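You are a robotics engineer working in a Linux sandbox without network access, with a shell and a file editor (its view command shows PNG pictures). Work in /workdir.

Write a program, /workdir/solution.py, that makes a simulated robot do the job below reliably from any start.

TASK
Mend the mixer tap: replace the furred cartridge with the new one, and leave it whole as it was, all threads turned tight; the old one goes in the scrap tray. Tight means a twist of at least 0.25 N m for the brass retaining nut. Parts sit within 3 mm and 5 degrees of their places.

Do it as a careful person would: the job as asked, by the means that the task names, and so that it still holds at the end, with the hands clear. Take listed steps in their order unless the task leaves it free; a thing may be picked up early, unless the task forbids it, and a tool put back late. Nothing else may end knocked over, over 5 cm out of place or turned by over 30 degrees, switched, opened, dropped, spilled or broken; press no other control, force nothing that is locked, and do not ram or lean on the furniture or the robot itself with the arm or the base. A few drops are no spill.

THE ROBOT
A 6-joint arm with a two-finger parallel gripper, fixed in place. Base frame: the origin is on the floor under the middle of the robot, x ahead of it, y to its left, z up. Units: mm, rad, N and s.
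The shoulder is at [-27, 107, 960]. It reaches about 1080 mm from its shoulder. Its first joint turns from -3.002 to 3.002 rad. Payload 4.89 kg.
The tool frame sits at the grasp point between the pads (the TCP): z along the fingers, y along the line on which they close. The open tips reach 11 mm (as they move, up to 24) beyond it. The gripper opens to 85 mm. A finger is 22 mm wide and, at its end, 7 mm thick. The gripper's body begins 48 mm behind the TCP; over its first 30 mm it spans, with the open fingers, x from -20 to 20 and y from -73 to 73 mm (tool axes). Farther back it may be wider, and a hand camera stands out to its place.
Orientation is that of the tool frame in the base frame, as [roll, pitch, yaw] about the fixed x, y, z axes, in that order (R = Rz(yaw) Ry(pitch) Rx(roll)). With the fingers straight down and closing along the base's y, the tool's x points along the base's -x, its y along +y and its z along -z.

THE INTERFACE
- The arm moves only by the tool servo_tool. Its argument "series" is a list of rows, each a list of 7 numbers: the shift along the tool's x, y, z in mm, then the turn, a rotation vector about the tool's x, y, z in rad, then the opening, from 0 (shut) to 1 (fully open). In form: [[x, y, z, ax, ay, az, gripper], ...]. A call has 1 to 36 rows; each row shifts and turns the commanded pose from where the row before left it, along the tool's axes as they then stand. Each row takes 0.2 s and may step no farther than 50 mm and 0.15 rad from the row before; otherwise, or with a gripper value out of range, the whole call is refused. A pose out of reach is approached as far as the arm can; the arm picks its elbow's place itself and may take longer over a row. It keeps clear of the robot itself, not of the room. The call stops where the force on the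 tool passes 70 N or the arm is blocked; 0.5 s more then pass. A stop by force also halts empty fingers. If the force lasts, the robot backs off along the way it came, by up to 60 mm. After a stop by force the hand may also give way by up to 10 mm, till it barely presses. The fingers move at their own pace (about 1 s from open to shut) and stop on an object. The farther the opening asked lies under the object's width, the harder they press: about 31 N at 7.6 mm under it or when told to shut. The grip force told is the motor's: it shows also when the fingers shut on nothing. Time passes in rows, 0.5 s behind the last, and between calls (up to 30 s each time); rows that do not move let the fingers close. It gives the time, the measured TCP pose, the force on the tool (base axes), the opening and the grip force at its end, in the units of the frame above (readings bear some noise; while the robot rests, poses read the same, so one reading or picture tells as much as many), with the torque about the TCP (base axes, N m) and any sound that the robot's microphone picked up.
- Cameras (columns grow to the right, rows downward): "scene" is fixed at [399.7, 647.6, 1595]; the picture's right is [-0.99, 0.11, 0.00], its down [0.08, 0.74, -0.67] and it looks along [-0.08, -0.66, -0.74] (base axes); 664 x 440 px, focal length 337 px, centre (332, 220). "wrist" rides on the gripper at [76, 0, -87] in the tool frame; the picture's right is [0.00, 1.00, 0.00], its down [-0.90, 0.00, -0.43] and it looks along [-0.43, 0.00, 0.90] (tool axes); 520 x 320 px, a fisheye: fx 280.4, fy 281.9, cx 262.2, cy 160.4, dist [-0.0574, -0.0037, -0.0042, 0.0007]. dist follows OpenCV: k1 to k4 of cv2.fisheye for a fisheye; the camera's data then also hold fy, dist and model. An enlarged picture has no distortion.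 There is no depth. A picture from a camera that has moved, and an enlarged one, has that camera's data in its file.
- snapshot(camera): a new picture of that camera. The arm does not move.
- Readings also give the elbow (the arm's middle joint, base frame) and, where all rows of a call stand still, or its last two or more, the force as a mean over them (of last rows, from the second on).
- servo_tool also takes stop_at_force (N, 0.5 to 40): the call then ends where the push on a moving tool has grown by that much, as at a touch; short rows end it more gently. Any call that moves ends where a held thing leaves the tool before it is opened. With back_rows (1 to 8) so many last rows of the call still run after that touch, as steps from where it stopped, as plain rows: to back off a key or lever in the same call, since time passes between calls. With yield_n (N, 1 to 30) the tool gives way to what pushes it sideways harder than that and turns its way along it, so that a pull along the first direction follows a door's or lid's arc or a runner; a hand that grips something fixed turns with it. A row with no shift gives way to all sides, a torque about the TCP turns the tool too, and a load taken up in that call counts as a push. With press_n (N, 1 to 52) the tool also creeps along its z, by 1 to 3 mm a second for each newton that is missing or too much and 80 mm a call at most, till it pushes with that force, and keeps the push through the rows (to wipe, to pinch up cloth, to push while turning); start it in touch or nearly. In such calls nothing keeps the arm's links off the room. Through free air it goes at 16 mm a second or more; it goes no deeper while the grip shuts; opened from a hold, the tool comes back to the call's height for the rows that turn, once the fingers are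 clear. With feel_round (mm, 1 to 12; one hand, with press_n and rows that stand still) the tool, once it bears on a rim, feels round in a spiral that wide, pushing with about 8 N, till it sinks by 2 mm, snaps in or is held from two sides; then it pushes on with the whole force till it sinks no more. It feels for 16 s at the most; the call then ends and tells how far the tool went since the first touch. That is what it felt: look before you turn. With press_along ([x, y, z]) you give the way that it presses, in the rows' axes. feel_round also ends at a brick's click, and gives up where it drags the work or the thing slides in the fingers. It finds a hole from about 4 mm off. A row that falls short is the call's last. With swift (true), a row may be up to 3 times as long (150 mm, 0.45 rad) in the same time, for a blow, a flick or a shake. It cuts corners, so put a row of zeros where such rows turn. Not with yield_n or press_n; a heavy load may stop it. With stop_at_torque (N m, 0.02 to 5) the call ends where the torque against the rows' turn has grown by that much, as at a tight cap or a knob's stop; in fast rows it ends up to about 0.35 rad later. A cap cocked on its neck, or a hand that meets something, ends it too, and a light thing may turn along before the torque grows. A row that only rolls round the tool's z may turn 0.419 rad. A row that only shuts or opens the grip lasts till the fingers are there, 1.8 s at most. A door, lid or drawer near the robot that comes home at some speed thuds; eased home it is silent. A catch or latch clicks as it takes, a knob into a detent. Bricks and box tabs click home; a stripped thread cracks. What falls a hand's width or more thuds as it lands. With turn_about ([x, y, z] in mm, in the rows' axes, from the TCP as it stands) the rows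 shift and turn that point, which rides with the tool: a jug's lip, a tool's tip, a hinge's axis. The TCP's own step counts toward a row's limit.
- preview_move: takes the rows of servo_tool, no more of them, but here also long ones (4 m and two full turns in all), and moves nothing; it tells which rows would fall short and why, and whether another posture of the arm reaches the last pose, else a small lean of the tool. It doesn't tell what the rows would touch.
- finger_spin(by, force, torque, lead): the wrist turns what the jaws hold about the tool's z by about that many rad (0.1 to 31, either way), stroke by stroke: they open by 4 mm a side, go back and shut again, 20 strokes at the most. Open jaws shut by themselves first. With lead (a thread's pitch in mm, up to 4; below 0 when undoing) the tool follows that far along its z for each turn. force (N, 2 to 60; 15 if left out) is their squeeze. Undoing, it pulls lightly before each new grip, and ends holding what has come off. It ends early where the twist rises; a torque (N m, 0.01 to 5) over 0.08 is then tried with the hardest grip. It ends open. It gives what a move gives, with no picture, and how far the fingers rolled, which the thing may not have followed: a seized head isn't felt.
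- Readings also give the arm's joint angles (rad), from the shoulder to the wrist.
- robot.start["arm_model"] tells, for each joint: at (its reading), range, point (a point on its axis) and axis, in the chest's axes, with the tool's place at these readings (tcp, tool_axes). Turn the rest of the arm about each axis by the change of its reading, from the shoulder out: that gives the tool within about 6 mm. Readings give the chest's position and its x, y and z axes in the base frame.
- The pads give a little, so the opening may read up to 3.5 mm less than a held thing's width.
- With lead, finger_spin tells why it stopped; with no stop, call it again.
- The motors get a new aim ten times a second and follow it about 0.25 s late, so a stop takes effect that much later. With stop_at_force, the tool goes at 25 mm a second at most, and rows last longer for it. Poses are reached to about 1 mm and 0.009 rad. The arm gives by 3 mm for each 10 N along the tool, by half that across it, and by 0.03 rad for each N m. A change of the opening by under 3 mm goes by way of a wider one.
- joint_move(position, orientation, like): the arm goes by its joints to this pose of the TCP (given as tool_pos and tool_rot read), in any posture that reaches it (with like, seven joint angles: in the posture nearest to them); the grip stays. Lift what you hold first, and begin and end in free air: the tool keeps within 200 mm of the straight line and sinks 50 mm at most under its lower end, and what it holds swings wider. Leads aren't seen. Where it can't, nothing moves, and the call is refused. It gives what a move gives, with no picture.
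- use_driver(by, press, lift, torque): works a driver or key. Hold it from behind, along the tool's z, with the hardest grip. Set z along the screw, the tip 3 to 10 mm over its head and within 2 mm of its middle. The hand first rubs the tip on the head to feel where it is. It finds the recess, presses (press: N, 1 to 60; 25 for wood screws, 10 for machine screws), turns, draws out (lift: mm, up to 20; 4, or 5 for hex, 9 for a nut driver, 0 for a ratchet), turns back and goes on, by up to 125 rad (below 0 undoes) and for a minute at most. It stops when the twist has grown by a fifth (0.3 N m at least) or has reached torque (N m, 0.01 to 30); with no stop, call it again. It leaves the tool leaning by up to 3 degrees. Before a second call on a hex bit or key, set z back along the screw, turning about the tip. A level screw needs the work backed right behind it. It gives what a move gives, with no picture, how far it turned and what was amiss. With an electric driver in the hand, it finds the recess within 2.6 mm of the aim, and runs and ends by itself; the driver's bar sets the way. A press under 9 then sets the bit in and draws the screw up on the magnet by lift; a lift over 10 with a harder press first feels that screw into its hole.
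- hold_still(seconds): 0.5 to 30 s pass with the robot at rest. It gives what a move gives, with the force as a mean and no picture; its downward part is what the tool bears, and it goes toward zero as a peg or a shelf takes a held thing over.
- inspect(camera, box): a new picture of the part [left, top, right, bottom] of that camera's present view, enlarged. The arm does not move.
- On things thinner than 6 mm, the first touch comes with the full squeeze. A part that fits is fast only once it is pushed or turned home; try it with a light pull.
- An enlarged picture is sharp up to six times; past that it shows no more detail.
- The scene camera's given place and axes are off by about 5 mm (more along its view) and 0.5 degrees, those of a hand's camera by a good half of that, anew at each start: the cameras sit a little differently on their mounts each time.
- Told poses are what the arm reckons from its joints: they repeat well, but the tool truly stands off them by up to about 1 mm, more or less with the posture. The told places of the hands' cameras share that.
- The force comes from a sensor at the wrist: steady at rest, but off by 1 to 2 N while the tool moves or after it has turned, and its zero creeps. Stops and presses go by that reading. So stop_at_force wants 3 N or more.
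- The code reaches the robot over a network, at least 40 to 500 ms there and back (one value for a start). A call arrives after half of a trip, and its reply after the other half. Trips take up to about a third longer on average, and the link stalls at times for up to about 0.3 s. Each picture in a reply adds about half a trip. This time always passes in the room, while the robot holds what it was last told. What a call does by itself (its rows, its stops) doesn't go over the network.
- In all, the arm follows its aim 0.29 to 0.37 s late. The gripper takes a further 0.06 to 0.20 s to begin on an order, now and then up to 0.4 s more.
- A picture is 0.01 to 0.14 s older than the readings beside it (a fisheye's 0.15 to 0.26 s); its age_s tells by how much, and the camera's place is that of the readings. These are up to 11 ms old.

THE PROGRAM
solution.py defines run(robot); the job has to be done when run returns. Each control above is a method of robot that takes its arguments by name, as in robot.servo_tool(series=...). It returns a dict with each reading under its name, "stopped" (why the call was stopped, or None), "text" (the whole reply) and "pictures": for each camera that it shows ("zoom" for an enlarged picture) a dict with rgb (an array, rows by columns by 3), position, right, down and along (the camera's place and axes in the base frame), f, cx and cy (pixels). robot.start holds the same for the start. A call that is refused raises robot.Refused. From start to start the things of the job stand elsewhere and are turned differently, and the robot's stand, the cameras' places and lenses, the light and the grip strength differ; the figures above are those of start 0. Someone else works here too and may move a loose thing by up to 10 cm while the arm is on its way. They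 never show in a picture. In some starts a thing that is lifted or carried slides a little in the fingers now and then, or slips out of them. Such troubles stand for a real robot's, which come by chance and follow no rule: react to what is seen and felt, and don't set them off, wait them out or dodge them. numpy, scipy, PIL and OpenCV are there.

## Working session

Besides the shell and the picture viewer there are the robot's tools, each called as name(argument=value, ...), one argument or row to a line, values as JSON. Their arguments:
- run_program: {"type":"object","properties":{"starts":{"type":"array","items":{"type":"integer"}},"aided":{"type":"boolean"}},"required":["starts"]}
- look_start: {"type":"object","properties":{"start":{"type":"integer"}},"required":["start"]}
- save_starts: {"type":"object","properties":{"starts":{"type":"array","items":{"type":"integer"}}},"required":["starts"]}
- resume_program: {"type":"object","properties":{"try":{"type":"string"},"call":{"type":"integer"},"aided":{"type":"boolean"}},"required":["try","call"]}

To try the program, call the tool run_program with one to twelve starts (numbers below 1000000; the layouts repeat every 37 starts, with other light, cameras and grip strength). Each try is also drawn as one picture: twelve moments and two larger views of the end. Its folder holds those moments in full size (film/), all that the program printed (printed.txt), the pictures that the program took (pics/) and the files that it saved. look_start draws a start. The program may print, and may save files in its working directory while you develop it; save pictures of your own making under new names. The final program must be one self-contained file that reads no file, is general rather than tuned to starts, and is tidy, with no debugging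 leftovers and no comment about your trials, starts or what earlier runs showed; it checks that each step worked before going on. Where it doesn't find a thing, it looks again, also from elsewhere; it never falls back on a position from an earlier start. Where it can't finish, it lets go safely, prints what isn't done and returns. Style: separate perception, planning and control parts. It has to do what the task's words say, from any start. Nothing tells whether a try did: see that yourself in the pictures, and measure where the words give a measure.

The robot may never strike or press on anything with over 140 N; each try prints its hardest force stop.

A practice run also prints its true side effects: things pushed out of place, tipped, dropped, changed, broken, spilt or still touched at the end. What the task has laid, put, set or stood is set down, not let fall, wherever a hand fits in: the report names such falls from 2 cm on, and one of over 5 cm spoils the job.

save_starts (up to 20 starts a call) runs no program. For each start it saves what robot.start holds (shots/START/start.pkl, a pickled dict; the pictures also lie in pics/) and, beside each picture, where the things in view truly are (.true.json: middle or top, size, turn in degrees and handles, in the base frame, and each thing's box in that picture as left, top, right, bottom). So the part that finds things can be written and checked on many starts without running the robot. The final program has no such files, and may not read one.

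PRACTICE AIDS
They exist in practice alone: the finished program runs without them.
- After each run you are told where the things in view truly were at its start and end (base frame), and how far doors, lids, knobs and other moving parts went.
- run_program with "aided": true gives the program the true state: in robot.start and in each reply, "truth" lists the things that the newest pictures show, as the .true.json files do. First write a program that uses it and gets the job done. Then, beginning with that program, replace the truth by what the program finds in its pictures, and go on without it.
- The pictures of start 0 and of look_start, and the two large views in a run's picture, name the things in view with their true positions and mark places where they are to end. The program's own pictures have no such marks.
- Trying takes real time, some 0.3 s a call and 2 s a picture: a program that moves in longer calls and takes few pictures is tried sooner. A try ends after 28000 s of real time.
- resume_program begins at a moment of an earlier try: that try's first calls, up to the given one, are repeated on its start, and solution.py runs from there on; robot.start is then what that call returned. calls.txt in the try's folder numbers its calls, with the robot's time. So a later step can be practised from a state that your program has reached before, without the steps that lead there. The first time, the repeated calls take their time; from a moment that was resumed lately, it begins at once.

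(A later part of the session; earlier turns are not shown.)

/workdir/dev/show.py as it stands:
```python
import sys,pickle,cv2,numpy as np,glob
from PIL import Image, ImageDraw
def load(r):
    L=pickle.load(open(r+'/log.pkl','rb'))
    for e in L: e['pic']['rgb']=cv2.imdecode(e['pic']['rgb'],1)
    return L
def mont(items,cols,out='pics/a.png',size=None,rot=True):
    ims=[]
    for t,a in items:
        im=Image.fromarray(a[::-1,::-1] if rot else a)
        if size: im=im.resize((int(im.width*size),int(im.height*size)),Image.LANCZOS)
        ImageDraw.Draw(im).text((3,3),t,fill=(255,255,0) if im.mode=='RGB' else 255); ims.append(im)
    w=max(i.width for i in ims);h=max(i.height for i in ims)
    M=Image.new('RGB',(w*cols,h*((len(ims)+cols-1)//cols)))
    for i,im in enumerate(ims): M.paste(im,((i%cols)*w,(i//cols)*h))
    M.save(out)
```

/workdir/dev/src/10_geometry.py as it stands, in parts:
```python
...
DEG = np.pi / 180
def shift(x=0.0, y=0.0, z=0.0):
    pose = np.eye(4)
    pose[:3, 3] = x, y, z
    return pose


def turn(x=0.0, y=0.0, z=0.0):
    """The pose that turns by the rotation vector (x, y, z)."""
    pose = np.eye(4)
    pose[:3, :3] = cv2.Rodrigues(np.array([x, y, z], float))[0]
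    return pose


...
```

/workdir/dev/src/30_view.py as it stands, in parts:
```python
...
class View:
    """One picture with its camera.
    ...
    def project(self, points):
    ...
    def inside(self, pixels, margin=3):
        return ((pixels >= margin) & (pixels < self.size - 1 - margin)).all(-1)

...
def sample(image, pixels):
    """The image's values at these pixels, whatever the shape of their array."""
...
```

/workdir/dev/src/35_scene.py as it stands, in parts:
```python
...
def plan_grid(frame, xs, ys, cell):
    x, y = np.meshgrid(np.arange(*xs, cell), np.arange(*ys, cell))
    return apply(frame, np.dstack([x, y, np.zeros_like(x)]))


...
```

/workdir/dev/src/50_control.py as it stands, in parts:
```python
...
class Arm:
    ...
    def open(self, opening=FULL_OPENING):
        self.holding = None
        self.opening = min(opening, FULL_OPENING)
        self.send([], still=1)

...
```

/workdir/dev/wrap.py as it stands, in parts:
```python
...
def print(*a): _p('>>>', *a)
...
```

```bash
cd /workdir/dev; cat wrap.py mk.sh tr.sh; cat ../runs/017_start30/printed.txt | tail -20; W=150 ./tr.sh 017_start30 0 1000 | tail -75
```

```text
# ---------------- development tracing (not part of the final program)
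import pickle as _pk, time as _tm, traceback as _tb
np.set_printoptions(precision=1, suppress=True, linewidth=200)
_LOG = []; _OUT = []; _J = [None]; _LASTT = {}
def _p(*a): _OUT.append(' '.join(str(x) for x in a))
_print = print
def print(*a): _p('>>>', *a)
def _ps(T):
    if T is None: return 'None'
    w = _J[0].world
    L = inverse(w.board) @ T if w.board is not None else T
    return f'{place(T)} b{place(L)} h{heading(L)/DEG:.1f} l{lean(T)/DEG:.1f}'
def _fmt(v):
    if isinstance(v, Part): return v.name
    if isinstance(v, Fit): return f'Fit({_ps(v.pose)} q={v.quality:.2f} seen={v.seen:.0f})'
    if isinstance(v, Grasp): return f'Grasp({place(v.in_part)} z{v.in_part[:3,2].round(2).tolist()} y{v.in_part[:3,1].round(2).tolist()} {v.opening:.0f})'
    if isinstance(v, np.ndarray): return _ps(v) if v.shape == (4, 4) and length(place(v)) > 400 else (f'{place(v)} r{rotation_vector(v)/DEG}' if v.shape == (4, 4) else str(v.ravel()[:8]))
    if isinstance(v, tuple): return '(' + ', '.join(map(_fmt, v)) + ')'
    if isinstance(v, float): return f'{v:.2f}'
    if v is None or isinstance(v, (bool, int, str, np.bool_)): return str(v)
    return '.'
def _trace(owner, name):
    f = owner[name] if isinstance(owner, dict) else getattr(owner, name)
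    def g(*a, **k):
        t = _tm.process_time(); r = f(*a, **k)
        _p(f'  * {name}', *[x.name for x in a if isinstance(x, Part)], '->', _fmt(r), f'{_tm.process_time()-t:.1f}s')
        if isinstance(r, Fit) and _LOG: _LOG[-1].setdefault('fits', []).append((name, ([x.name for x in a if isinstance(x, Part)] + ['tap'])[0], r.pose, r.quality))
        return r
    owner.__setitem__(name, g) if isinstance(owner, dict) else setattr(owner, name, g)
for _n in 'find_board find_leaflet find_tray solve_mount fit_standing fit_anyhow fit_held fit_on_tap fit_tap fit_roughly'.split():
    if _n in globals(): _trace(globals(), _n)
for _c, _ns in ((Planner, 'fitting_grasp regrasp tray_pose'), (Lookout, 'check_tap examine'), (Handler, 'touch_board')):
    for _n in _ns.split(): _trace(_c, _n)
class _Proxy:
    def __init__(s, robot): s._r = robot; s.start = robot.start; s.Refused = robot.Refused; s._log('start', {}, robot.start)
    def _log(s, name, kw, d):
        e = dict(d); e['pictures'] = {c: dict(p, rgb=cv2.imencode('.png', p['rgb'])[1]) for c, p in (d.get('pictures') or {}).items()}
        w = _J[0].world if _J[0] else None
        st = None if w is None else dict(board=w.board, tap=w.tap, tray=w.tray, leaflet=w.leaflet, fitted={p.name: v for p, v in w.fitted.items()}, loose={p.name: v for p, v in w.loose.items()}, held=w.held and w.held.name, in_hand=w.in_hand, mount=_J[0].arm.mount, cast=_J[0].arm.cast, pose=_J[0].arm.pose, width=_J[0].arm.width, opening=_J[0].arm.opening)
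        _LOG.append(dict(name=name, kw=kw, reply=e, state=st))
        who = '/'.join([f.name for f in _tb.extract_stack()[:-2] if f.name not in ('g', 'send', 'follow', 'move', '<lambda>')][-2:])
        if name == 'servo_tool':
            S = np.array(kw['series']); o = {k: v for k, v in kw.items() if k != 'series'}
            _p(f"[{len(_LOG)-1}] {who} n{len(S)} {o or ''} t={d['clock']} p={d['tool_pos']} F={d['ft_force']} Tz={d['torque'][2]} w={d['width']} j6={d['joint angles'][-1]}", d.get('heard') or '', (d['stopped'] or '')[:110], 'OUT OF REACH' if 'out of reach' in d['text'] else '')
        else: _p(f'[{len(_LOG)-1}] {who} {name}')
        for t in d.get('truth') or []:
            if 'centre' in t and name != 'servo_tool':
                k = (t['centre'], t['yaw'], t['tilt'])
                if _LASTT.get(t['name']) != k: _LASTT[t['name']] = k; _p('     TRUE', t['name'], *k, t['foot_top_z'])
    def __getattr__(s, name):
        def call(**kw):
            d = getattr(s._r, name)(**kw); s._log(name, kw, d); return d
        return call
def _main(job): job.run()
def run(robot):
    try:
        _J[0] = Job(_Proxy(robot)); _main(_J[0])
    except BaseException: _p('>>> CRASH', _tb.format_exc())
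    finally:
        _pk.dump(_LOG, open('log.pkl', 'wb')); open('trace.txt', 'w').write('\n'.join(_OUT) + '\n')
        for l in _OUT:
            if l.startswith('>>>') and not l.startswith('>>> Done'): _print(l[-900:])
        _print('calls', len(_LOG), 'cpu', round(_tm.process_time()))
#!/bin/bash
# mk.sh clean | mk.sh [extra files]
cd /workdir/dev
if [ "$1" = clean ]; then cat src/*.py > ../solution.py; else cat src/*.py wrap.py "$@" > ../solution.py; fi
python -c "import sys; sys.path.insert(0,'/workdir'); sys.dont_write_bytecode=True; import solution" && wc -l ../solution.py
#!/bin/bash
# tr.sh RUN from to   (call numbers)
awk -v a=${2:-0} -v b=${3:-99999} '{ if (match($0,/^\[[0-9]+\]/)) n=substr($0,2,RLENGTH-2)+0; if (n>=a && n<=b) print }' /workdir/runs/$1/trace.txt | sed -e "s/{'stop_at_force': \([0-9.]*\)}/F\1/" -e "s/{'stop_at_torque': \([0-9.]*\)}/T\1/" -e 's/stopped in row \([0-9]*\).*as was asked.*/STOP\1/' -e 's/, / /g' -e 's/  */ /g' | cut -c1-${W:-200}
>>> Setback (fit the new cartridge): the part has slipped from the fingers.
>>> Setback (fit the new cartridge): the arm was held up (stopped in row 8: the arm was blocked; the commanded pose is now the measured one).
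>>> Setback (fit the new cartridge): the arm was held up (stopped in row 4: the arm was blocked; the commanded pose is now the measured one).
>>> Setback (fit the new cartridge): the arm was held up (stopped in row 4: the arm was blocked; the commanded pose is now the measured one).
>>> Setback (fit the new cartridge): the arm was held up (stopped in row 4: the arm was blocked (forearm on something outside); the commanded pose is now the measured one).
>>> Setback (fit the new cartridge): the arm was held up (stopped in row 4: the arm was blocked; the commanded pose is now the measured one).
>>> Stopped: it went wrong too often. Not done: fit the new cartridge; fit the retaining nut; fit the dome; fit the limiter ring; fit the lever; see that the furred cartridge is still in the tray.
calls 217 cpu 30
[166] scrap/travel n10 t=360.1 p=[843.1 210.0 935.9] F=[-0.2 0.6 -1.0] Tz=-0.02 w=34.7 j6=0.089 
[167] scrap/travel n3 t=361.7 p=[844.1 210.1 896.2] F=[-0.5 0.2 -0.7] Tz=0.0 w=34.7 j6=0.098 
[168] check_tray/snapshot snapshot
 TRUE furred cartridge [845.0 210.0 878.0] -91.0 0 [838.0 918.0]
 * find_tray -> [843.1 210.5 748.7] b[-12.8 163.8 -0. ] h-45.5 l0.0 0.5s
 * tray_pose furred cartridge -> [843.1 210.5 752.7] b[-12.8 163.8 4. ] h0.1 l0.0 0.0s
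[169] set_down/travel n2 t=364.0 p=[843.0 210.1 895.9] F=[-0.3 0.3 -0.7] Tz=0.01 w=34.7 j6=0.098 
[170] set_down/travel n3 t=365.6 p=[842.9 210.8 856.4] F=[-0.2 0.3 -0.8] Tz=0.0 w=34.7 j6=0.091 
[171] set_down/feel n10 F5 t=368.5 p=[843.0 210.9 811.6] F=[-0.1 0.0 -0.5] Tz=-0.02 w=34.7 j6=0.091 
[172] set_down/feel n12 F4 t=370.0 p=[843.0 210.9 811.6] F=[0.2 -0.1 0.3] Tz=0.0 w=34.7 j6=0.091 STOP3
[173] let_go/open n1 t=371.5 p=[842.9 210.9 811.6] F=[0.0 -0.2 0.0] Tz=0.0 w=50.9 j6=0.091 
[174] set_down/let_go n4 t=373.3 p=[843.0 211.2 866.4] F=[0.3 0.0 -1.0] Tz=-0.02 w=50.9 j6=0.091 
[175] look_from/travel n3 t=374.9 p=[840.9 210.3 932.7] F=[0.1 -0.1 -0.5] Tz=0.0 w=85.1 j6=0.099 
[176] look_at/close_up inspect
 TRUE furred cartridge [844.0 211.0 793.0] -91.0 0 [753.0 833.0]
 * fit_standing furred cartridge -> Fit([843.4 210.3 752.8] b[-13. 163.9 4.1] h-1.8 l0.0 q=0.78 seen=436) 0.2s
 * examine furred cartridge -> [843.4 210.3 752.7] b[-13. 163.9 4. ] h-1.8 l0.0 0.2s
>>> Done: put the furred cartridge in the scrap tray.
[177] look_from/travel n5 t=377.4 p=[742.4 164.2 928.6] F=[0.4 0.1 -0.2] Tz=-0.01 w=85.1 j6=0.045 
[178] look_at/close_up inspect
 * fit_standing new cartridge -> Fit([744.5 163.6 748.7] b[ 85.9 210.6 -0. ] h63.0 l0.0 q=0.76 seen=431) 0.2s
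 * examine new cartridge -> [744.5 163.6 748.7] b[ 85.9 210.6 0. ] h63.0 l0.0 0.2s
 * fitting_grasp new cartridge -> Grasp([ 0. 0. 53.5] z[0.0 -0.0 -1.0] y[0.0 -1.0 0.0] 51) 0.2s
[179] close_on/travel n9 t=380.9 p=[744.0 164.2 857.9] F=[-0.5 -2.6 1.0] Tz=-0.02 w=51.2 j6=-1.054 
[180] close_on/feel n11 F5 t=384.1 p=[744.1 164.3 803.9] F=[0.1 0.2 -0.1] Tz=-0.01 w=51.2 j6=-1.054 
[181] close_on/settle n2 t=385.4 p=[744.7 163.5 802.2] F=[0.1 0.1 -0.4] Tz=-0.02 w=51.2 j6=-1.056 
[182] close_on/grip n1 t=387.0 p=[744.6 163.5 802.7] F=[0.2 0.2 0.6] Tz=-0.01 w=34.7 j6=-1.054 
[183] bring/pick n8 t=389.5 p=[744.1 163.5 840.5] F=[0.2 0.4 -1.6] Tz=-0.02 w=34.7 j6=-1.054 
[184] bring/travel n5 t=391.8 p=[743.8 163.5 929.0] F=[0.3 0.1 -0.9] Tz=-0.01 w=20.3 j6=-1.054 stopped in row 5: the held thing left the tool; the com
>>> Setback (fit the new cartridge): the part has slipped from the fingers.
[185] attempt/recover n6 t=393.9 p=[743.9 163.5 928.6] F=[0.3 0.2 -0.6] Tz=-0.03 w=20.3 j6=-1.054 
[186] let_go/open n1 t=395.3 p=[743.9 163.5 928.6] F=[0.2 0.3 -0.7] Tz=-0.02 w=36.5 j6=-1.054 
[187] recover/let_go n4 t=397.0 p=[743.7 163.6 983.5] F=[0.2 0.2 -1.0] Tz=-0.03 w=36.5 j6=-1.054 
[188] look_from/travel n9 t=399.8 p=[741.5 163.6 928.1] F=[1.0 2.4 -0.8] Tz=0.01 w=85.1 j6=0.042 
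[189] look_at/close_up inspect
 TRUE new cartridge [614.0 -139.0 757.0] 55.0 90 [737.0 778.0]
 * fit_standing new cartridge -> Fit([0. 0. 0.] b[ 830.5 373.7 -748.7] h-0.0 l0.0 q=0.00 seen=0) 0.2s
 * examine new cartridge -> None 1.1s
[190] look_from/travel n11 t=404.4 p=[619.5 374.3 1128.6] F=[1.0 1.8 -1.5] Tz=0.01 w=85.1 j6=0.387 
[191] overview/snapshot snapshot
[192] look_from/travel n6 t=407.0 p=[619.7 203.6 1129.1] F=[1.2 2.6 -1.4] Tz=0.01 w=85.1 j6=0.119 
[193] overview/snapshot snapshot
[194] look_from/travel n11 t=410.6 p=[620.2 544.7 1128.2] F=[0.7 1.7 -1.3] Tz=0.0 w=85.1 j6=0.597 
[195] overview/snapshot snapshot
[196] look_from/travel n22 t=416.4 p=[594.6 -124.5 919.3] F=[0.9 2.6 -1.1] Tz=0.03 w=85.1 j6=-0.478 
[197] look_at/close_up inspect
[198] look_from/travel n11 t=421.0 p=[612.7 -141.2 897.5] F=[-0.1 -0.2 -0.2] Tz=-0.03 w=85.1 j6=-1.887 
[199] look_at/close_up inspect
 * fit_anyhow new cartridge -> Fit([ 580.8 -116.6 755.6] b[249.7 490.7 6.9] h-125.1 l89.7 q=0.78 seen=709) 2.1s
 * examine new cartridge -> [ 580.5 -116.9 757.2] b[250.1 491. 8.5] h-125.1 l89.7 3.3s
 * fitting_grasp new cartridge -> None 0.0s
 * regrasp new cartridge -> (Grasp([-1.7 10.1 40.3] z[0.12 -0.7 -0.71] y[0.99 0.17 0.0] 51) [745.4 154.2 748.7] b[ 85. 220. 0.] h-99.6 l0.0) 0.4s
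[200] close_on/travel n21 t=426.1 p=[621.1 -145.6 889.8] F=[0.1 0.0 -0.9] Tz=-0.02 w=51.2 j6=-1.367 stopped in row 8: the arm was blocked; the command
>>> Setback (fit the new cartridge): the arm was held up (stopped in row 8: the arm was blocked; the commanded pose is now the measured one).
[201] attempt/recover n6 t=428.3 p=[621.0 -145.6 889.8] F=[0.3 0.2 -0.7] Tz=-0.01 w=51.2 j6=-1.368 
[202] let_go/open n1 t=429.8 p=[621.1 -145.6 889.8] F=[0.3 0.1 -0.6] Tz=-0.01 w=67.2 j6=-1.368 
[203] recover/let_go n4 t=431.5 p=[626.6 -145.8 925.1] F=[0.5 0.0 -1.1] Tz=-0.02 w=67.2 j6=-1.368 stopped in row 4: the arm was blocked; the commanded
>>> Setback (fit the new cartridge): the arm was held up (stopped in row 4: the arm was blocked; the commanded pose is now the measured one).
[204] attempt/recover n6 t=433.7 p=[626.4 -145.8 924.8] F=[0.5 0.2 -0.8] Tz=-0.01 w=67.2 j6=-1.368 
[205] let_go/open n1 t=435.2 p=[626.2 -146.1 924.4] F=[0.5 0.4 -1.2] Tz=0.0 w=83.2 j6=-1.368 
[206] recover/let_go n4 t=436.7 p=[630.3 -146.0 947.0] F=[0.2 0.3 -1.3] Tz=-0.02 w=83.2 j6=-1.367 stopped in row 4: the arm was blocked; the commanded
>>> Setback (fit the new cartridge): the arm was held up (stopped in row 4: the arm was blocked; the commanded pose is now the measured one).
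[207] attempt/recover n6 t=438.9 p=[629.4 -145.7 946.4] F=[0.2 0.2 -0.7] Tz=-0.01 w=83.2 j6=-1.367 
[208] let_go/open n1 t=440.0 p=[629.4 -145.7 946.4] F=[0.6 0.4 -0.8] Tz=-0.01 w=83.2 j6=-1.367 
[209] recover/let_go n4 t=441.4 p=[632.1 -145.1 962.5] F=[0.5 0.1 -1.1] Tz=-0.02 w=83.2 j6=-1.365 stopped in row 4: the arm was blocked (forearm on so
>>> Setback (fit the new cartridge): the arm was held up (stopped in row 4: the arm was blocked (forearm on something outside); the commanded pose is 
[210] attempt/recover n6 t=443.6 p=[632.0 -145.1 962.4] F=[0.4 0.1 -1.2] Tz=-0.02 w=83.2 j6=-1.365 
[211] let_go/open n1 t=444.7 p=[632.0 -145.1 962.4] F=[0.4 0.0 -1.0] Tz=-0.02 w=83.2 j6=-1.365 
[212] recover/let_go n4 t=446.2 p=[635.1 -145.4 980.0] F=[0.7 -0.2 -0.9] Tz=-0.02 w=83.2 j6=-1.365 stopped in row 4: the arm was blocked; the commande
>>> Setback (fit the new cartridge): the arm was held up (stopped in row 4: the arm was blocked; the commanded pose is now the measured one).
>>> Stopped: it went wrong too often. Not done: fit the new cartridge; fit the retaining nut; fit the dome; fit the limiter ring; fit the lever; see t
[213] run/recover n6 t=448.3 p=[634.9 -145.4 979.9] F=[0.7 0.0 -0.9] Tz=-0.03 w=83.2 j6=-1.365 
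[214] let_go/open n1 t=449.5 p=[634.9 -145.4 979.9] F=[0.5 0.0 -1.1] Tz=-0.02 w=83.2 j6=-1.365 
[215] recover/let_go n4 t=450.8 p=[637.0 -144.8 992.2] F=[-0.1 0.2 -1.3] Tz=-0.03 w=83.2 j6=-1.367 stopped in row 3: the arm was blocked; the commande
[216] run/rise n1 t=452.0 p=[636.0 -144.7 1006.9] F=[0.6 -0.4 -1.1] Tz=-0.02 w=83.2 j6=-1.367 
```

```bash
cd /workdir/runs/017_start30; ls . film; python - <<'E'
import pickle
L=pickle.load(open('log.pkl','rb'))
for i in (196,198,200,203,206,209,212,215,216):
    r=L[i]['reply']; print(i, r['tool_pos'], r['tool_rot'], r['joint angles'], r['elbow'], r['stopped'])
print(L[209]['reply']['text'])
E
```

```text
.:
calls.txt
film
film.png
log.pkl
pics
printed.txt
solution.py
trace.txt

film:
00_0s.png
01_24s.png
02_56s.png
03_74s.png
04_99s.png
05_126s.png
06_162s.png
07_205s.png
08_258s.png
09_307s.png
10_381s.png
11_452s.png
196 [594.6, -124.5, 919.3] [3.14, 0.0, -3.14] [-0.476, 0.243, 0.0, 1.897, 2.138, 1.569, -0.478] [154.0, -40.9, 1372.9] None
198 [612.7, -141.2, 897.5] [3.14, 0.002, -1.742] [-0.489, 0.318, 0.0, 1.861, 2.176, 1.569, -1.887] [180.8, -56.1, 1364.0] None
200 [621.1, -145.6, 889.8] [2.941, -0.016, -2.273] [-0.497, 0.426, 0.0, 1.681, 1.906, 1.546, -1.367] [218.1, -78.1, 1347.0] stopped in row 8: the arm was blocked; the commanded pose is now the measured one
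203 [626.6, -145.8, 925.1] [2.943, -0.021, -2.266] [-0.492, 0.398, 0.0, 1.62, 1.819, 1.55, -1.368] [209.1, -72.0, 1352.0] stopped in row 4: the arm was blocked; the commanded pose is now the measured one
206 [630.3, -146.0, 947.0] [2.944, -0.021, -2.264] [-0.489, 0.384, 0.0, 1.58, 1.765, 1.552, -1.367] [204.0, -69.0, 1353.9] stopped in row 4: the arm was blocked; the commanded pose is now the measured one
209 [632.1, -145.1, 962.5] [2.941, -0.023, -2.262] [-0.487, 0.377, 0.0, 1.548, 1.723, 1.552, -1.365] [200.9, -67.0, 1355.1] stopped in row 4: the arm was blocked (forearm on something outside); the commanded pose is now the measured one
212 [635.1, -145.4, 980.0] [2.943, -0.024, -2.259] [-0.483, 0.37, 0.0, 1.51, 1.679, 1.553, -1.365] [198.9, -65.0, 1356.0] stopped in row 4: the arm was blocked; the commanded pose is now the measured one
215 [637.0, -144.8, 992.2] [2.941, -0.024, -2.255] [-0.482, 0.367, 0.0, 1.482, 1.646, 1.553, -1.367] [198.1, -63.9, 1356.9] stopped in row 3: the arm was blocked; the commanded pose is now the measured one
216 [636.0, -144.7, 1006.9] [2.937, -0.026, -2.255] [-0.482, 0.358, 0.0, 1.456, 1.607, 1.555, -1.367] [194.9, -63.0, 1358.2] None
clock: 441.4
tool_pos: [632.1, -145.1, 962.5]
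tool_rot: [2.941, -0.023, -2.262]
ft_force: [0.5, 0.1, -1.1]
torque: [0.03, 0.07, -0.02]
width: 83.2
finger_force: 0.0
joint angles: [-0.487, 0.377, 0.0, 1.548, 1.723, 1.552, -1.365]
elbow: [200.9, -67.0, 1355.1]
joints allow a turn about the tool's z of: [4.363, -1.571]
the forearm leant on something, up to 47 N
chest position: [-0.1, 0.5, 959.8]
chest axes: [[1.0, -0.0001, 0.0001], [0.0001, 1.0, -0.0006], [-0.0001, 0.0006, 1.0]]
hardest press of base, trunk or arm so far: 41 N
stops so far: 4
stopped in row 4: the arm was blocked (forearm on something outside); the commanded pose is now the measured one
```

View /workdir/runs/017_start30/film.png

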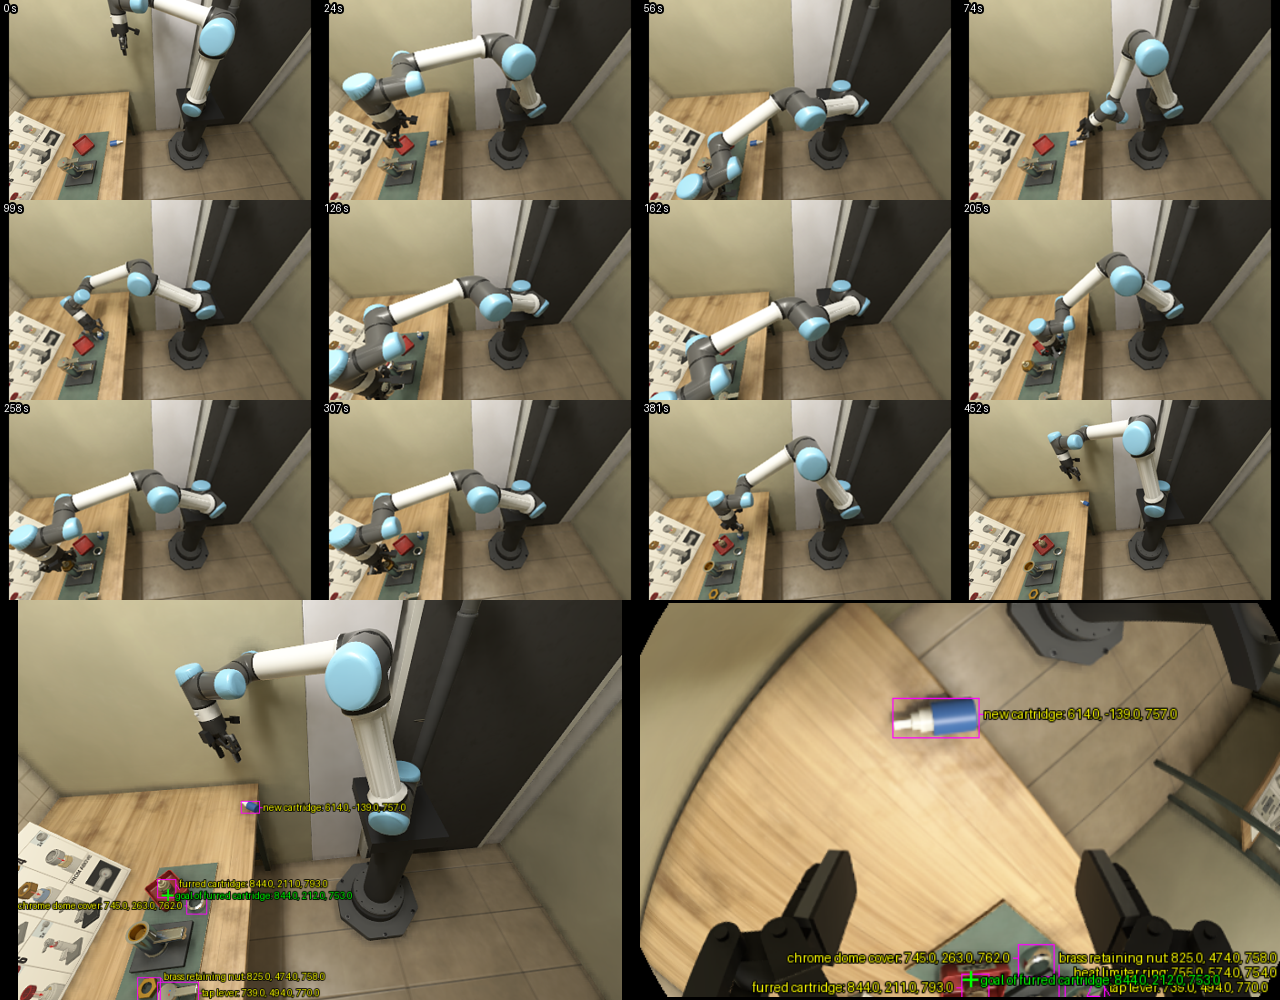

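```bash
cd /workdir/runs/017_start30; python - <<'E'
import pickle
L=pickle.load(open('log.pkl','rb'))
for i in (198,200,201,203,216):
    print(L[i]['reply']['text']); print()
print(L[0]['reply']['arm_model'])
E
```

```text
clock: 421.0
tool_pos: [612.7, -141.2, 897.5]
tool_rot: [3.14, 0.002, -1.742]
ft_force: [-0.1, -0.2, -0.2]
torque: [0.04, 0.0, -0.03]
width: 85.1
finger_force: 0.1
joint angles: [-0.489, 0.318, 0.0, 1.861, 2.176, 1.569, -1.887]
elbow: [180.8, -56.1, 1364.0]
joints allow a turn about the tool's z of: [4.887, -1.047]
chest position: [-0.0, -0.0, 959.8]
chest axes: [[1.0, 0.0, 0.0], [0.0, 1.0, 0.0], [0.0, 0.0, 1.0]]

clock: 426.1
tool_pos: [621.1, -145.6, 889.8]
tool_rot: [2.941, -0.016, -2.273]
ft_force: [0.1, 0.0, -0.9]
torque: [0.03, 0.03, -0.02]
width: 51.2
finger_force: 0.1
joint angles: [-0.497, 0.426, 0.0, 1.681, 1.906, 1.546, -1.367]
elbow: [218.1, -78.1, 1347.0]
joints allow a turn about the tool's z of: [4.363, -1.571]
the forearm leant on something, up to 18 N
chest position: [-0.0, 0.1, 959.8]
chest axes: [[1.0, 0.0, 0.0], [0.0, 1.0, -0.0001], [0.0, 0.0001, 1.0]]
stops so far: 1
stopped in row 8: the arm was blocked; the commanded pose is now the measured one

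clock: 428.3
tool_pos: [621.0, -145.6, 889.8]
tool_rot: [2.941, -0.016, -2.273]
ft_force: [0.3, 0.2, -0.7]
mean force: [0.29, 0.07, -0.64]
torque: [0.0, 0.04, -0.01]
width: 51.2
finger_force: 0.1
joint angles: [-0.497, 0.426, 0.0, 1.681, 1.906, 1.546, -1.368]
elbow: [218.1, -78.1, 1347.0]
joints allow a turn about the tool's z of: [4.363, -1.571]
chest position: [-0.0, -0.0, 959.8]
chest axes: [[1.0, 0.0, 0.0], [0.0, 1.0, 0.0], [0.0, 0.0, 1.0]]
stops so far: 1

clock: 431.5
tool_pos: [626.6, -145.8, 925.1]
tool_rot: [2.943, -0.021, -2.266]
ft_force: [0.5, 0.0, -1.1]
torque: [0.05, 0.09, -0.02]
width: 67.2
finger_force: 0.0
joint angles: [-0.492, 0.398, 0.0, 1.62, 1.819, 1.55, -1.368]
elbow: [209.1, -72.0, 1352.0]
joints allow a turn about the tool's z of: [4.363, -1.571]
the forearm leant on something, up to 57 N
chest position: [-0.0, 0.4, 959.8]
chest axes: [[1.0, -0.0001, 0.0001], [0.0001, 1.0, -0.0005], [-0.0001, 0.0005, 1.0]]
hardest press of base, trunk or arm so far: 41 N
stops so far: 2
stopped in row 4: the arm was blocked; the commanded pose is now the measured one

clock: 452.0
tool_pos: [636.0, -144.7, 1006.9]
tool_rot: [2.937, -0.026, -2.255]
ft_force: [0.6, -0.4, -1.1]
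torque: [0.1, 0.12, -0.02]
width: 83.2
finger_force: 0.0
joint angles: [-0.482, 0.358, 0.0, 1.456, 1.607, 1.555, -1.367]
elbow: [194.9, -63.0, 1358.2]
joints allow a turn about the tool's z of: [4.363, -1.571]
the forearm leant on something, up to 28 N
chest position: [0.1, 0.4, 959.8]
chest axes: [[1.0, 0.0, -0.0001], [0.0, 1.0, -0.0004], [0.0001, 0.0004, 1.0]]
hardest press of base, trunk or arm so far: 41 N
stops so far: 6

{'at': [-0.57578, -0.0473, 0.0, 1.44321, 1.39626, 1.57115, -0.57578], 'range': [[-2.96706, 2.96706], [-1.65806, 1.95477], [0.0, 0.0], [0.03491, 2.86234], [-1.15192, 4.76475], [-2.96706, 2.96706], [-3.05433, 3.05433]], 'point': [[60.0, 0.0, 0.0], [135.1, 115.8, 0.0], [135.1, 115.8, 0.0], [47.0, 16.8, 424.5], [370.7, -193.4, 492.7], [439.9, -86.8, 492.7], [523.8, -141.3, 392.8]], 'axis': [[0.0, 0.0, 1.0], [0.5445, 0.8388, 0.0], [0.0, 0.0, 0.0], [0.5445, 0.8388, 0.0], [-0.5445, -0.8388, 0.0], [-0.8388, 0.5445, -0.0003], [0.0001, -0.0004, -1.0]], 'slides': [False, False, False, False, False, False, False], 'tcp': [523.8, -141.4, 250.7], 'tool_axes': [[-1.0, 0.0, -0.0001], [0.0, 1.0, -0.0004], [0.0001, -0.0004, -1.0]]}
```

```bash
cd /workdir/dev; cat core.py; cat sh.py; cat ed.py; ls ../shots | wc -l; ls ../shots/0 ../shots/0/pics; cat ../shots/0/pics/*scene*.true.json | head -c 1800
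```

```text
import sys,glob,pickle,os
sys.path.insert(0,'/workdir/dev')
for _f in sorted(glob.glob('/workdir/dev/src/*.py')): exec(compile(open(_f).read(),_f,'exec'))
from show import load,mont
np.set_printoptions(precision=2,suppress=True,linewidth=190)
NM=dict(lever='tap lever',ring='heat limiter ring',dome='chrome dome cover',nut='brass retaining nut',old='furred cartridge',new='new cartridge')
def draw(view,items,img=None,crop=None):
    img=view.rgb.copy() if img is None else img
    allp=[]
    for mesh,pose,*sc in items:
        o=Outline(view,mesh,pose,sc[0] if sc else (),spacing=2.0); w=o.nearest_edges(pose,0.6)[1]
        for p,q in zip(o.pixels(pose),w):
            cv2.circle(img,tuple(np.round(p*16).astype(int)),14,(0,255,0) if q>.4 else (255,0,255),-1,cv2.LINE_AA,4); allp.append(p)
    if crop and allp:
        allp=np.array(allp); c=(allp.min(0)+allp.max(0))/2; h=(allp.max(0)-allp.min(0)).max()/2+14; k=crop/2/h
        img=cv2.warpAffine(img,np.array([[k,0,crop/2-k*c[0]],[0,k,crop/2-k*c[1]]]),(crop,crop),flags=cv2.INTER_CUBIC)
    return img
def toolpose(e):
    T=np.eye(4); T[:3,:3]=e['R']; T[:3,3]=e['p']; return T
def tr(e,n):
    for t in e['truth']:
        if t['name']==NM.get(n,n) and 'centre' in t: return t

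PARTS={p.name:p for p in (LEVER,RING,DOME,NUT,OLD,NEW)}
TRUE={'lever':'tap lever','limiter ring':'heat limiter ring','dome':'chrome dome cover','retaining nut':'brass retaining nut','furred cartridge':'furred cartridge','new cartridge':'new cartridge'}
@functools.lru_cache(2)
def runlog(run): return pickle.load(open(f'/workdir/runs/{run}/log.pkl','rb'))
def logview(run,i,cam=None):
    L=runlog(run); e=L[i]; st=e['state']; ps=e['reply']['pictures']
    p=dict(ps[cam or ('zoom' if 'zoom' in ps else 'wrist')]); p['rgb']=cv2.imdecode(p['rgb'],1)
    if st is None: return View(p)
    hand=Mesh(*[block(*s) for s in hand_boxes(st['width']+1)])
    return View(p,st['mount'],[(hand,st['pose'])],st.get('cast',0.0))
def logworld(run,i):
    st=runlog(run)[i]['state']; w=World()
    w.board,w.tap,w.tray,w.leaflet=st['board'],st['tap'],st['tray'],st['leaflet']
    w.fitted={PARTS[k]:v for k,v in st['fitted'].items()}; w.loose={PARTS[k]:v for k,v in st['loose'].items()}
    w.held=PARTS.get(st['held']); w.in_hand=st['in_hand']; return w
def logplanner(run,i):
    s=runlog(run)[0]['reply']; return Planner(logworld(run,i),np.add(s['chest position'],s['arm_model']['point'][0]))
# sh.py run:call[:r] ...   montage of logged pictures with the fits drawn (r = raw too)
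from core import *
out=[]; S=int(os.environ.get('S',420))
for a in sys.argv[1:]:
    run,i,*o=a.split(':'); run=run.replace('_','_start'); i=int(i); v=logview(run,i); e=runlog(run)[i]
    fits=[f for f in e.get('fits',[]) if f[1] in PARTS and f[3]>0]
    if 'r' in o or not fits: out.append((a,v.rgb))
    if fits and 'R' not in o:
        f=fits[-1]; out.append((f'{a} {f[0]} {f[3]:.2f}',draw(v,[(PARTS[f[1]].mesh,f[2])],crop=None if 'w' in o else S)))
mont([(t,cv2.resize(a,None,fx=S/max(a.shape[:2]),fy=S/max(a.shape[:2]),interpolation=cv2.INTER_AREA)) for t,a in out],int(os.environ.get('C',3)),'/workdir/dev/o.png')
import glob
def sub(a,b,f=None):
    fs=[x for x in ([f] if f else sorted(glob.glob('/workdir/dev/src/*.py'))) if a in open(x).read()]
    assert len(fs)==1,(len(fs),a); s=open(fs[0]).read(); assert s.count(a)==1,(s.count(a),a); open(fs[0],'w').write(s.replace(a,b))
def repl(name,text):
    """replace a whole def (by its 'def name(' line) with text"""
    hits=[]
    for f in sorted(glob.glob('/workdir/dev/src/*.py')):
        L=open(f).read().split('\n')
        hits+=[(f,L,i) for i,l in enumerate(L) if l.strip().startswith(f'def {name}(')]
    assert len(hits)==1,(name,len(hits)); f,L,i=hits[0]; ind=len(L[i])-len(L[i].lstrip()); j=i+1
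    while j<len(L) and (not L[j].strip() or len(L[j])-len(L[j].lstrip())>ind): j+=1
    if text.strip():
        while not L[j-1].strip(): j-=1
        L[i:j]=text.strip('\n').split('\n')
    else: L[i:j]=[]
    open(f,'w').write('\n'.join(L))
if __name__=='__main__':
    import sys
    for name in sys.argv[1:]:
      for f in sorted(glob.glob('/workdir/dev/src/*.py')):
        L=open(f).read().split('\n')
        for i,l in enumerate(L):
            if l.strip().startswith((f'def {name}(',f'class {name}:')):
                ind=len(l)-len(l.lstrip()); j=i+1
                while j<len(L) and (not L[j].strip() or len(L[j])-len(L[j].lstrip())>ind): j+=1
                print('\n'.join(L[i:j]).rstrip()+'\n')
37
../shots/0:
pics
start.pkl

../shots/0/pics:
000_scene.json
000_scene.png
000_scene.true.json
000_wrist.json
000_wrist.png
000_wrist.true.json
{"time_s": 0.0, "things": [{"name": "new cartridge", "centre": [763.0, 234.0, 789.0], "size": [35.0, 35.0, 80.0], "yaw": 28.0, "tilt": 0, "foot_top_z": [749.0, 829.0], "box": [164, 320, 184, 342]}, {"name": "chrome dome cover", "centre": [830.0, 375.0, 888.0], "size": [54.0, 54.0, 26.0], "yaw": -90.0, "tilt": 0, "foot_top_z": [875.0, 901.0], "box": [90, 372, 123, 395]}, {"name": "tap lever", "centre": [804.0, 375.0, 923.0], "size": [49.0, 100.0, 41.0], "yaw": -90.0, "tilt": 0, "foot_top_z": [902.0, 944.0], "box": [81, 358, 135, 389]}, {"name": "scrap tray", "top": [845.0, 180.0, 753.0], "size": [104.0, 84.0], "yaw": -90.0}]}
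```

```bash
cd /workdir/dev; cat > pl.py <<'E'
from core import *
import json
out=[]
for s in range(37):
    st=pickle.load(open(f'/workdir/shots/{s}/start.pkl','rb'))
    T={}
    for c in ('scene','wrist'):
        for t in json.load(open(f'/workdir/shots/{s}/pics/000_{c}.true.json'))['things']: T[t['name']]=t
    d=T.get('chrome dome cover'); l=T.get('tap lever')
    sh=np.add(st['chest position'],st['arm_model']['point'][0])
    print(s,d and d['centre'],l and l['yaw'],'sh',sh.round(),'cam',np.round(st['pictures']['scene']['position']),'tool',st['tool_pos'])
    out.append((str(s),cv2.resize(st['pictures']['scene']['rgb'],None,fx=.48,fy=.48,interpolation=cv2.INTER_AREA)))
mont(out,6,'o.png')
E
python pl.py
```

```text
0 [830.0, 375.0, 888.0] -90.0 sh [ 60.  -0. 960.] cam [ 400.  648. 1595.] tool [369.1, 421.6, 1186.2]
1 [852.0, -322.0, 888.0] -135.0 sh [ 60.   0. 960.] cam [  53.  499. 1596.] tool [559.2, 34.1, 1210.1]
2 [530.0, -225.0, 888.0] -90.0 sh [ 60.   0. 960.] cam [ 222. -648. 1435.] tool [622.9, -47.3, 1149.9]
3 [781.0, -251.0, 888.0] -135.0 sh [ 60.   0. 960.] cam [  50.  497. 1597.] tool [440.0, -347.1, 1178.4]
4 [817.0, -286.0, 888.0] -135.0 sh [ 60.   0. 960.] cam [  52.  498. 1596.] tool [274.3, -372.6, 1206.9]
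5 [830.0, 375.0, 888.0] -90.0 sh [ 60.   0. 960.] cam [ 223.  499. 1596.] tool [575.8, 5.5, 1189.5]
6 [780.0, 225.0, 888.0] -90.0 sh [ 60.   0. 960.] cam [ 220.  647. 1596.] tool [500.0, -228.1, 1222.5]
7 [817.0, -357.0, 888.0] -135.0 sh [ 60.   0. 960.] cam [ 400. -648. 1435.] tool [265.8, -382.8, 1188.5]
8 [746.0, -286.0, 888.0] -135.0 sh [ 60.   0. 960.] cam [ 399. -649. 1434.] tool [287.1, -459.0, 1125.7]
9 [781.0, -321.0, 888.0] -135.0 sh [ 60.  -0. 960.] cam [ 222.  497. 1437.] tool [455.2, -382.4, 1160.4]
10 [852.0, -321.0, 888.0] -135.0 sh [ 60.   0. 960.] cam [  50.  497. 1437.] tool [512.4, 110.0, 1163.8]
11 [817.0, -357.0, 888.0] -135.0 sh [ 60.   0. 960.] cam [  51.  497. 1437.] tool [462.8, 103.9, 1220.0]
12 [852.0, -322.0, 888.0] -135.0 sh [ 60.   0. 960.] cam [  51.  497. 1438.] tool [519.6, 210.0, 1155.5]
13 [680.0, 325.0, 888.0] -90.0 sh [ 60.   0. 960.] cam [ 400.  498. 1595.] tool [480.5, 131.4, 1174.5]
14 [781.0, -321.0, 888.0] -135.0 sh [ 60.   0. 960.] cam [ 401. -648. 1595.] tool [194.6, -406.2, 1159.9]
15 [852.0, -322.0, 888.0] -135.0 sh [ 60.   0. 960.] cam [  51.  497. 1436.] tool [520.7, 207.5, 1137.4]
16 [830.0, 375.0, 888.0] -90.0 sh [ 60.   0. 960.] cam [  53.  499. 1596.] tool [612.7, -91.8, 1120.9]
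17 [781.0, -251.0, 888.0] -135.0 sh [ 60.   0. 960.] cam [  52.  497. 1437.] tool [538.4, -156.2, 1157.2]
18 [781.0, -321.0, 888.0] -135.0 sh [ 60.  -0. 960.] cam [  53.  499. 1596.] tool [501.1, -261.9, 1190.9]
19 [852.0, -321.0, 888.0] -135.0 sh [ 60.   0. 960.] cam [  50.  497. 1437.] tool [516.0, -73.2, 1135.9]
20 [781.0, -251.0, 888.0] -135.0 sh [ 60.  -0. 960.] cam [  52.  498. 1596.] tool [209.3, -425.6, 1226.3]
21 [830.0, 175.0, 888.0] -90.0 sh [ 60.   0. 960.] cam [ 400.  648. 1595.] tool [425.0, 331.1, 1155.5]
22 [781.0, -392.0, 888.0] -135.0 sh [ 60.   0. 960.] cam [  52.  498. 1596.] tool [209.0, -446.5, 1201.5]
23 [640.0, -392.0, 888.0] -135.0 sh [ 60.  -0. 960.] cam [ 401.  497. 1437.] tool [393.6, -465.5, 1142.8]
24 [746.0, -357.0, 888.0] -135.0 sh [ 60.   0. 960.] cam [  52.  499. 1436.] tool [537.3, -16.4, 1211.4]
25 [852.0, -322.0, 888.0] -135.0 sh [ 60.  -0. 960.] cam [  51.  497. 1436.] tool [520.6, 208.0, 1152.1]
26 [817.0, -427.0, 888.0] -135.0 sh [ 60.   0. 960.] cam [  49.  498. 1595.] tool [535.4, -166.8, 1211.9]
27 [817.0, -357.0, 888.0] -135.0 sh [ 60.  -0. 960.] cam [  50.  497. 1437.] tool [542.9, -139.9, 1205.9]
28 [830.0, 375.0, 888.0] -90.0 sh [ 60.   0. 960.] cam [  53.  500. 1596.] tool [449.2, 262.9, 1202.5]
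29 [852.0, -321.0, 888.0] -135.0 sh [ 60.   0. 960.] cam [ 400. -498. 1435.] tool [231.6, -393.9, 1123.4]
30 [830.0, 375.0, 888.0] -90.0 sh [ 60.   0. 960.] cam [ 400.  648. 1595.] tool [523.8, -141.4, 1210.7]
31 [852.0, -322.0, 888.0] -135.0 sh [ 60.   0. 960.] cam [  53.  500. 1597.] tool [522.7, -202.8, 1207.7]
32 [746.0, -357.0, 888.0] -135.0 sh [ 60.  -0. 960.] cam [ 401. -648. 1435.] tool [508.7, 33.1, 1213.5]
33 [830.0, 375.0, 888.0] -90.0 sh [ 60.   0. 960.] cam [  53.  499. 1596.] tool [550.6, -103.2, 1180.4]
34 [830.0, 375.0, 888.0] -90.0 sh [ 60.   0. 960.] cam [ 401.  498. 1595.] tool [369.3, 297.9, 1230.1]
35 [781.0, -322.0, 888.0] -135.0 sh [ 60.   0. 960.] cam [  50.  497. 1597.] tool [394.1, -398.1, 1199.8]
36 [852.0, -321.0, 888.0] -135.0 sh [ 60.  -0. 960.] cam [  52.  500. 1435.] tool [545.1, 129.2, 1158.1]
```

View /workdir/dev/o.png

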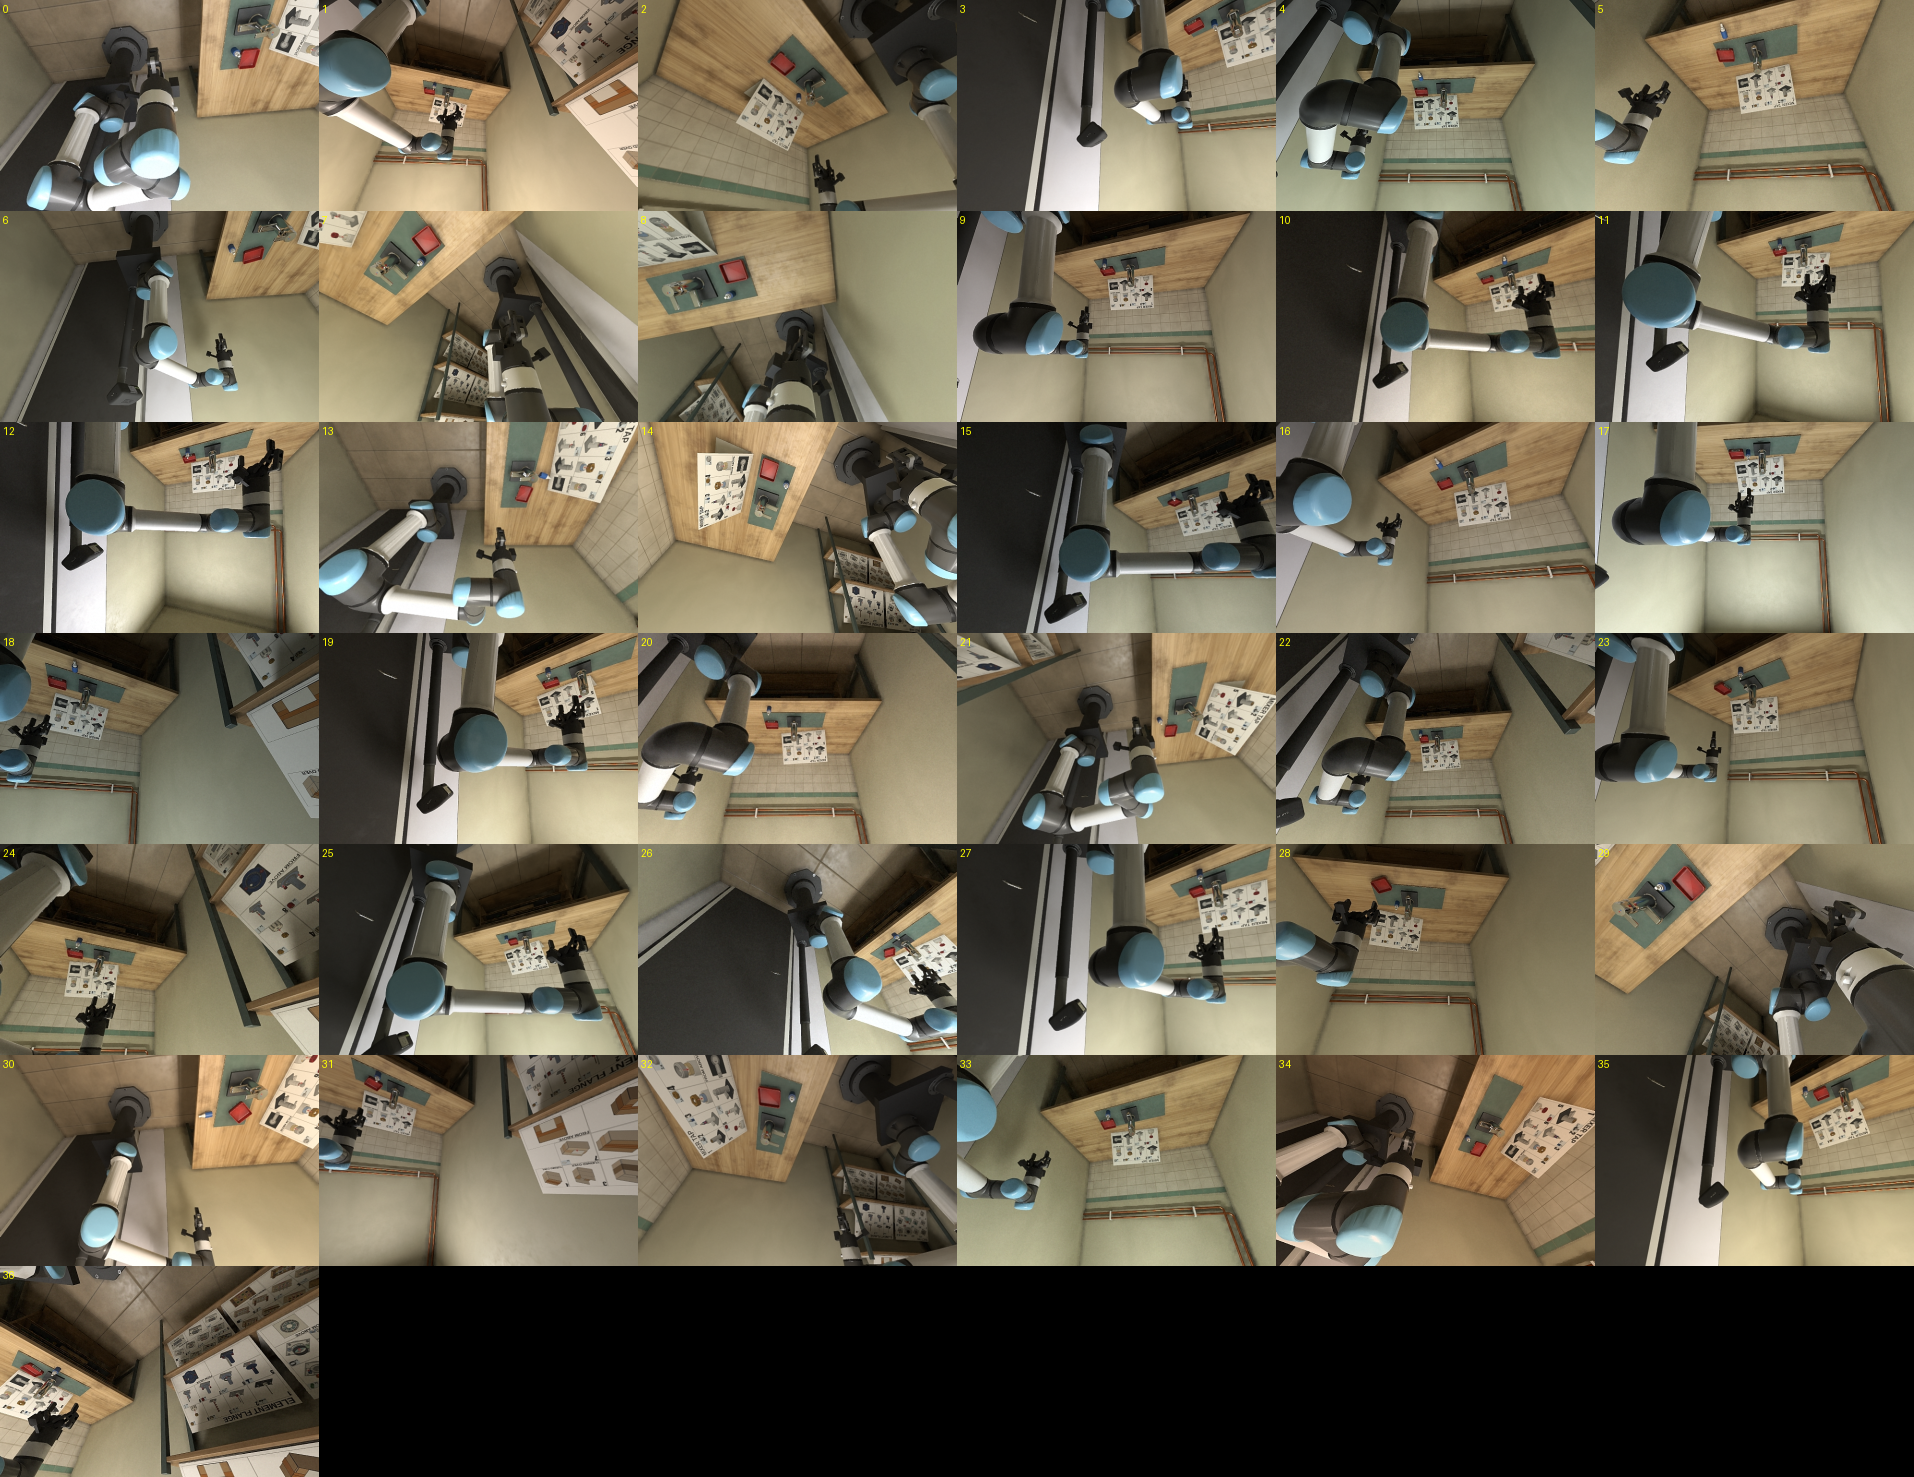

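```bash
cd /workdir/dev; cat > pl.py <<'E'
from core import *
import json
out=[]
for s in (0,2,5,7,14,16,23,33,32):
    st=pickle.load(open(f'/workdir/shots/{s}/start.pkl','rb'))
    T={}
    for c in ('scene','wrist'):
        for t in json.load(open(f'/workdir/shots/{s}/pics/000_{c}.true.json'))['things']: T[t['name']]=t
    d=T.get('chrome dome cover'); l=T.get('tap lever')
    B=shift(*d['centre'][:2],740)@turn(z=(l['yaw']-90)*DEG)
    v=View(st['pictures']['scene'])
    g=plan_grid(B,(-700,500),(-900,900),3)
    im=sample(v.rgb,v.project(g)).copy(); im[~v.inside(v.project(g))]=0
    for x in range(-700,500,100): cv2.line(im,((x+700)//3,0),((x+700)//3,599),(0,255,255) if x else (255,0,0),1)
    for y in range(-900,900,100): cv2.line(im,(0,(y+900)//3),(399,(y+900)//3),(0,255,255) if y else (255,0,0),1)
    out.append((str(s),im))
mont(out,5,'o.png')
E
python pl.py
```

```text
(no output)
```

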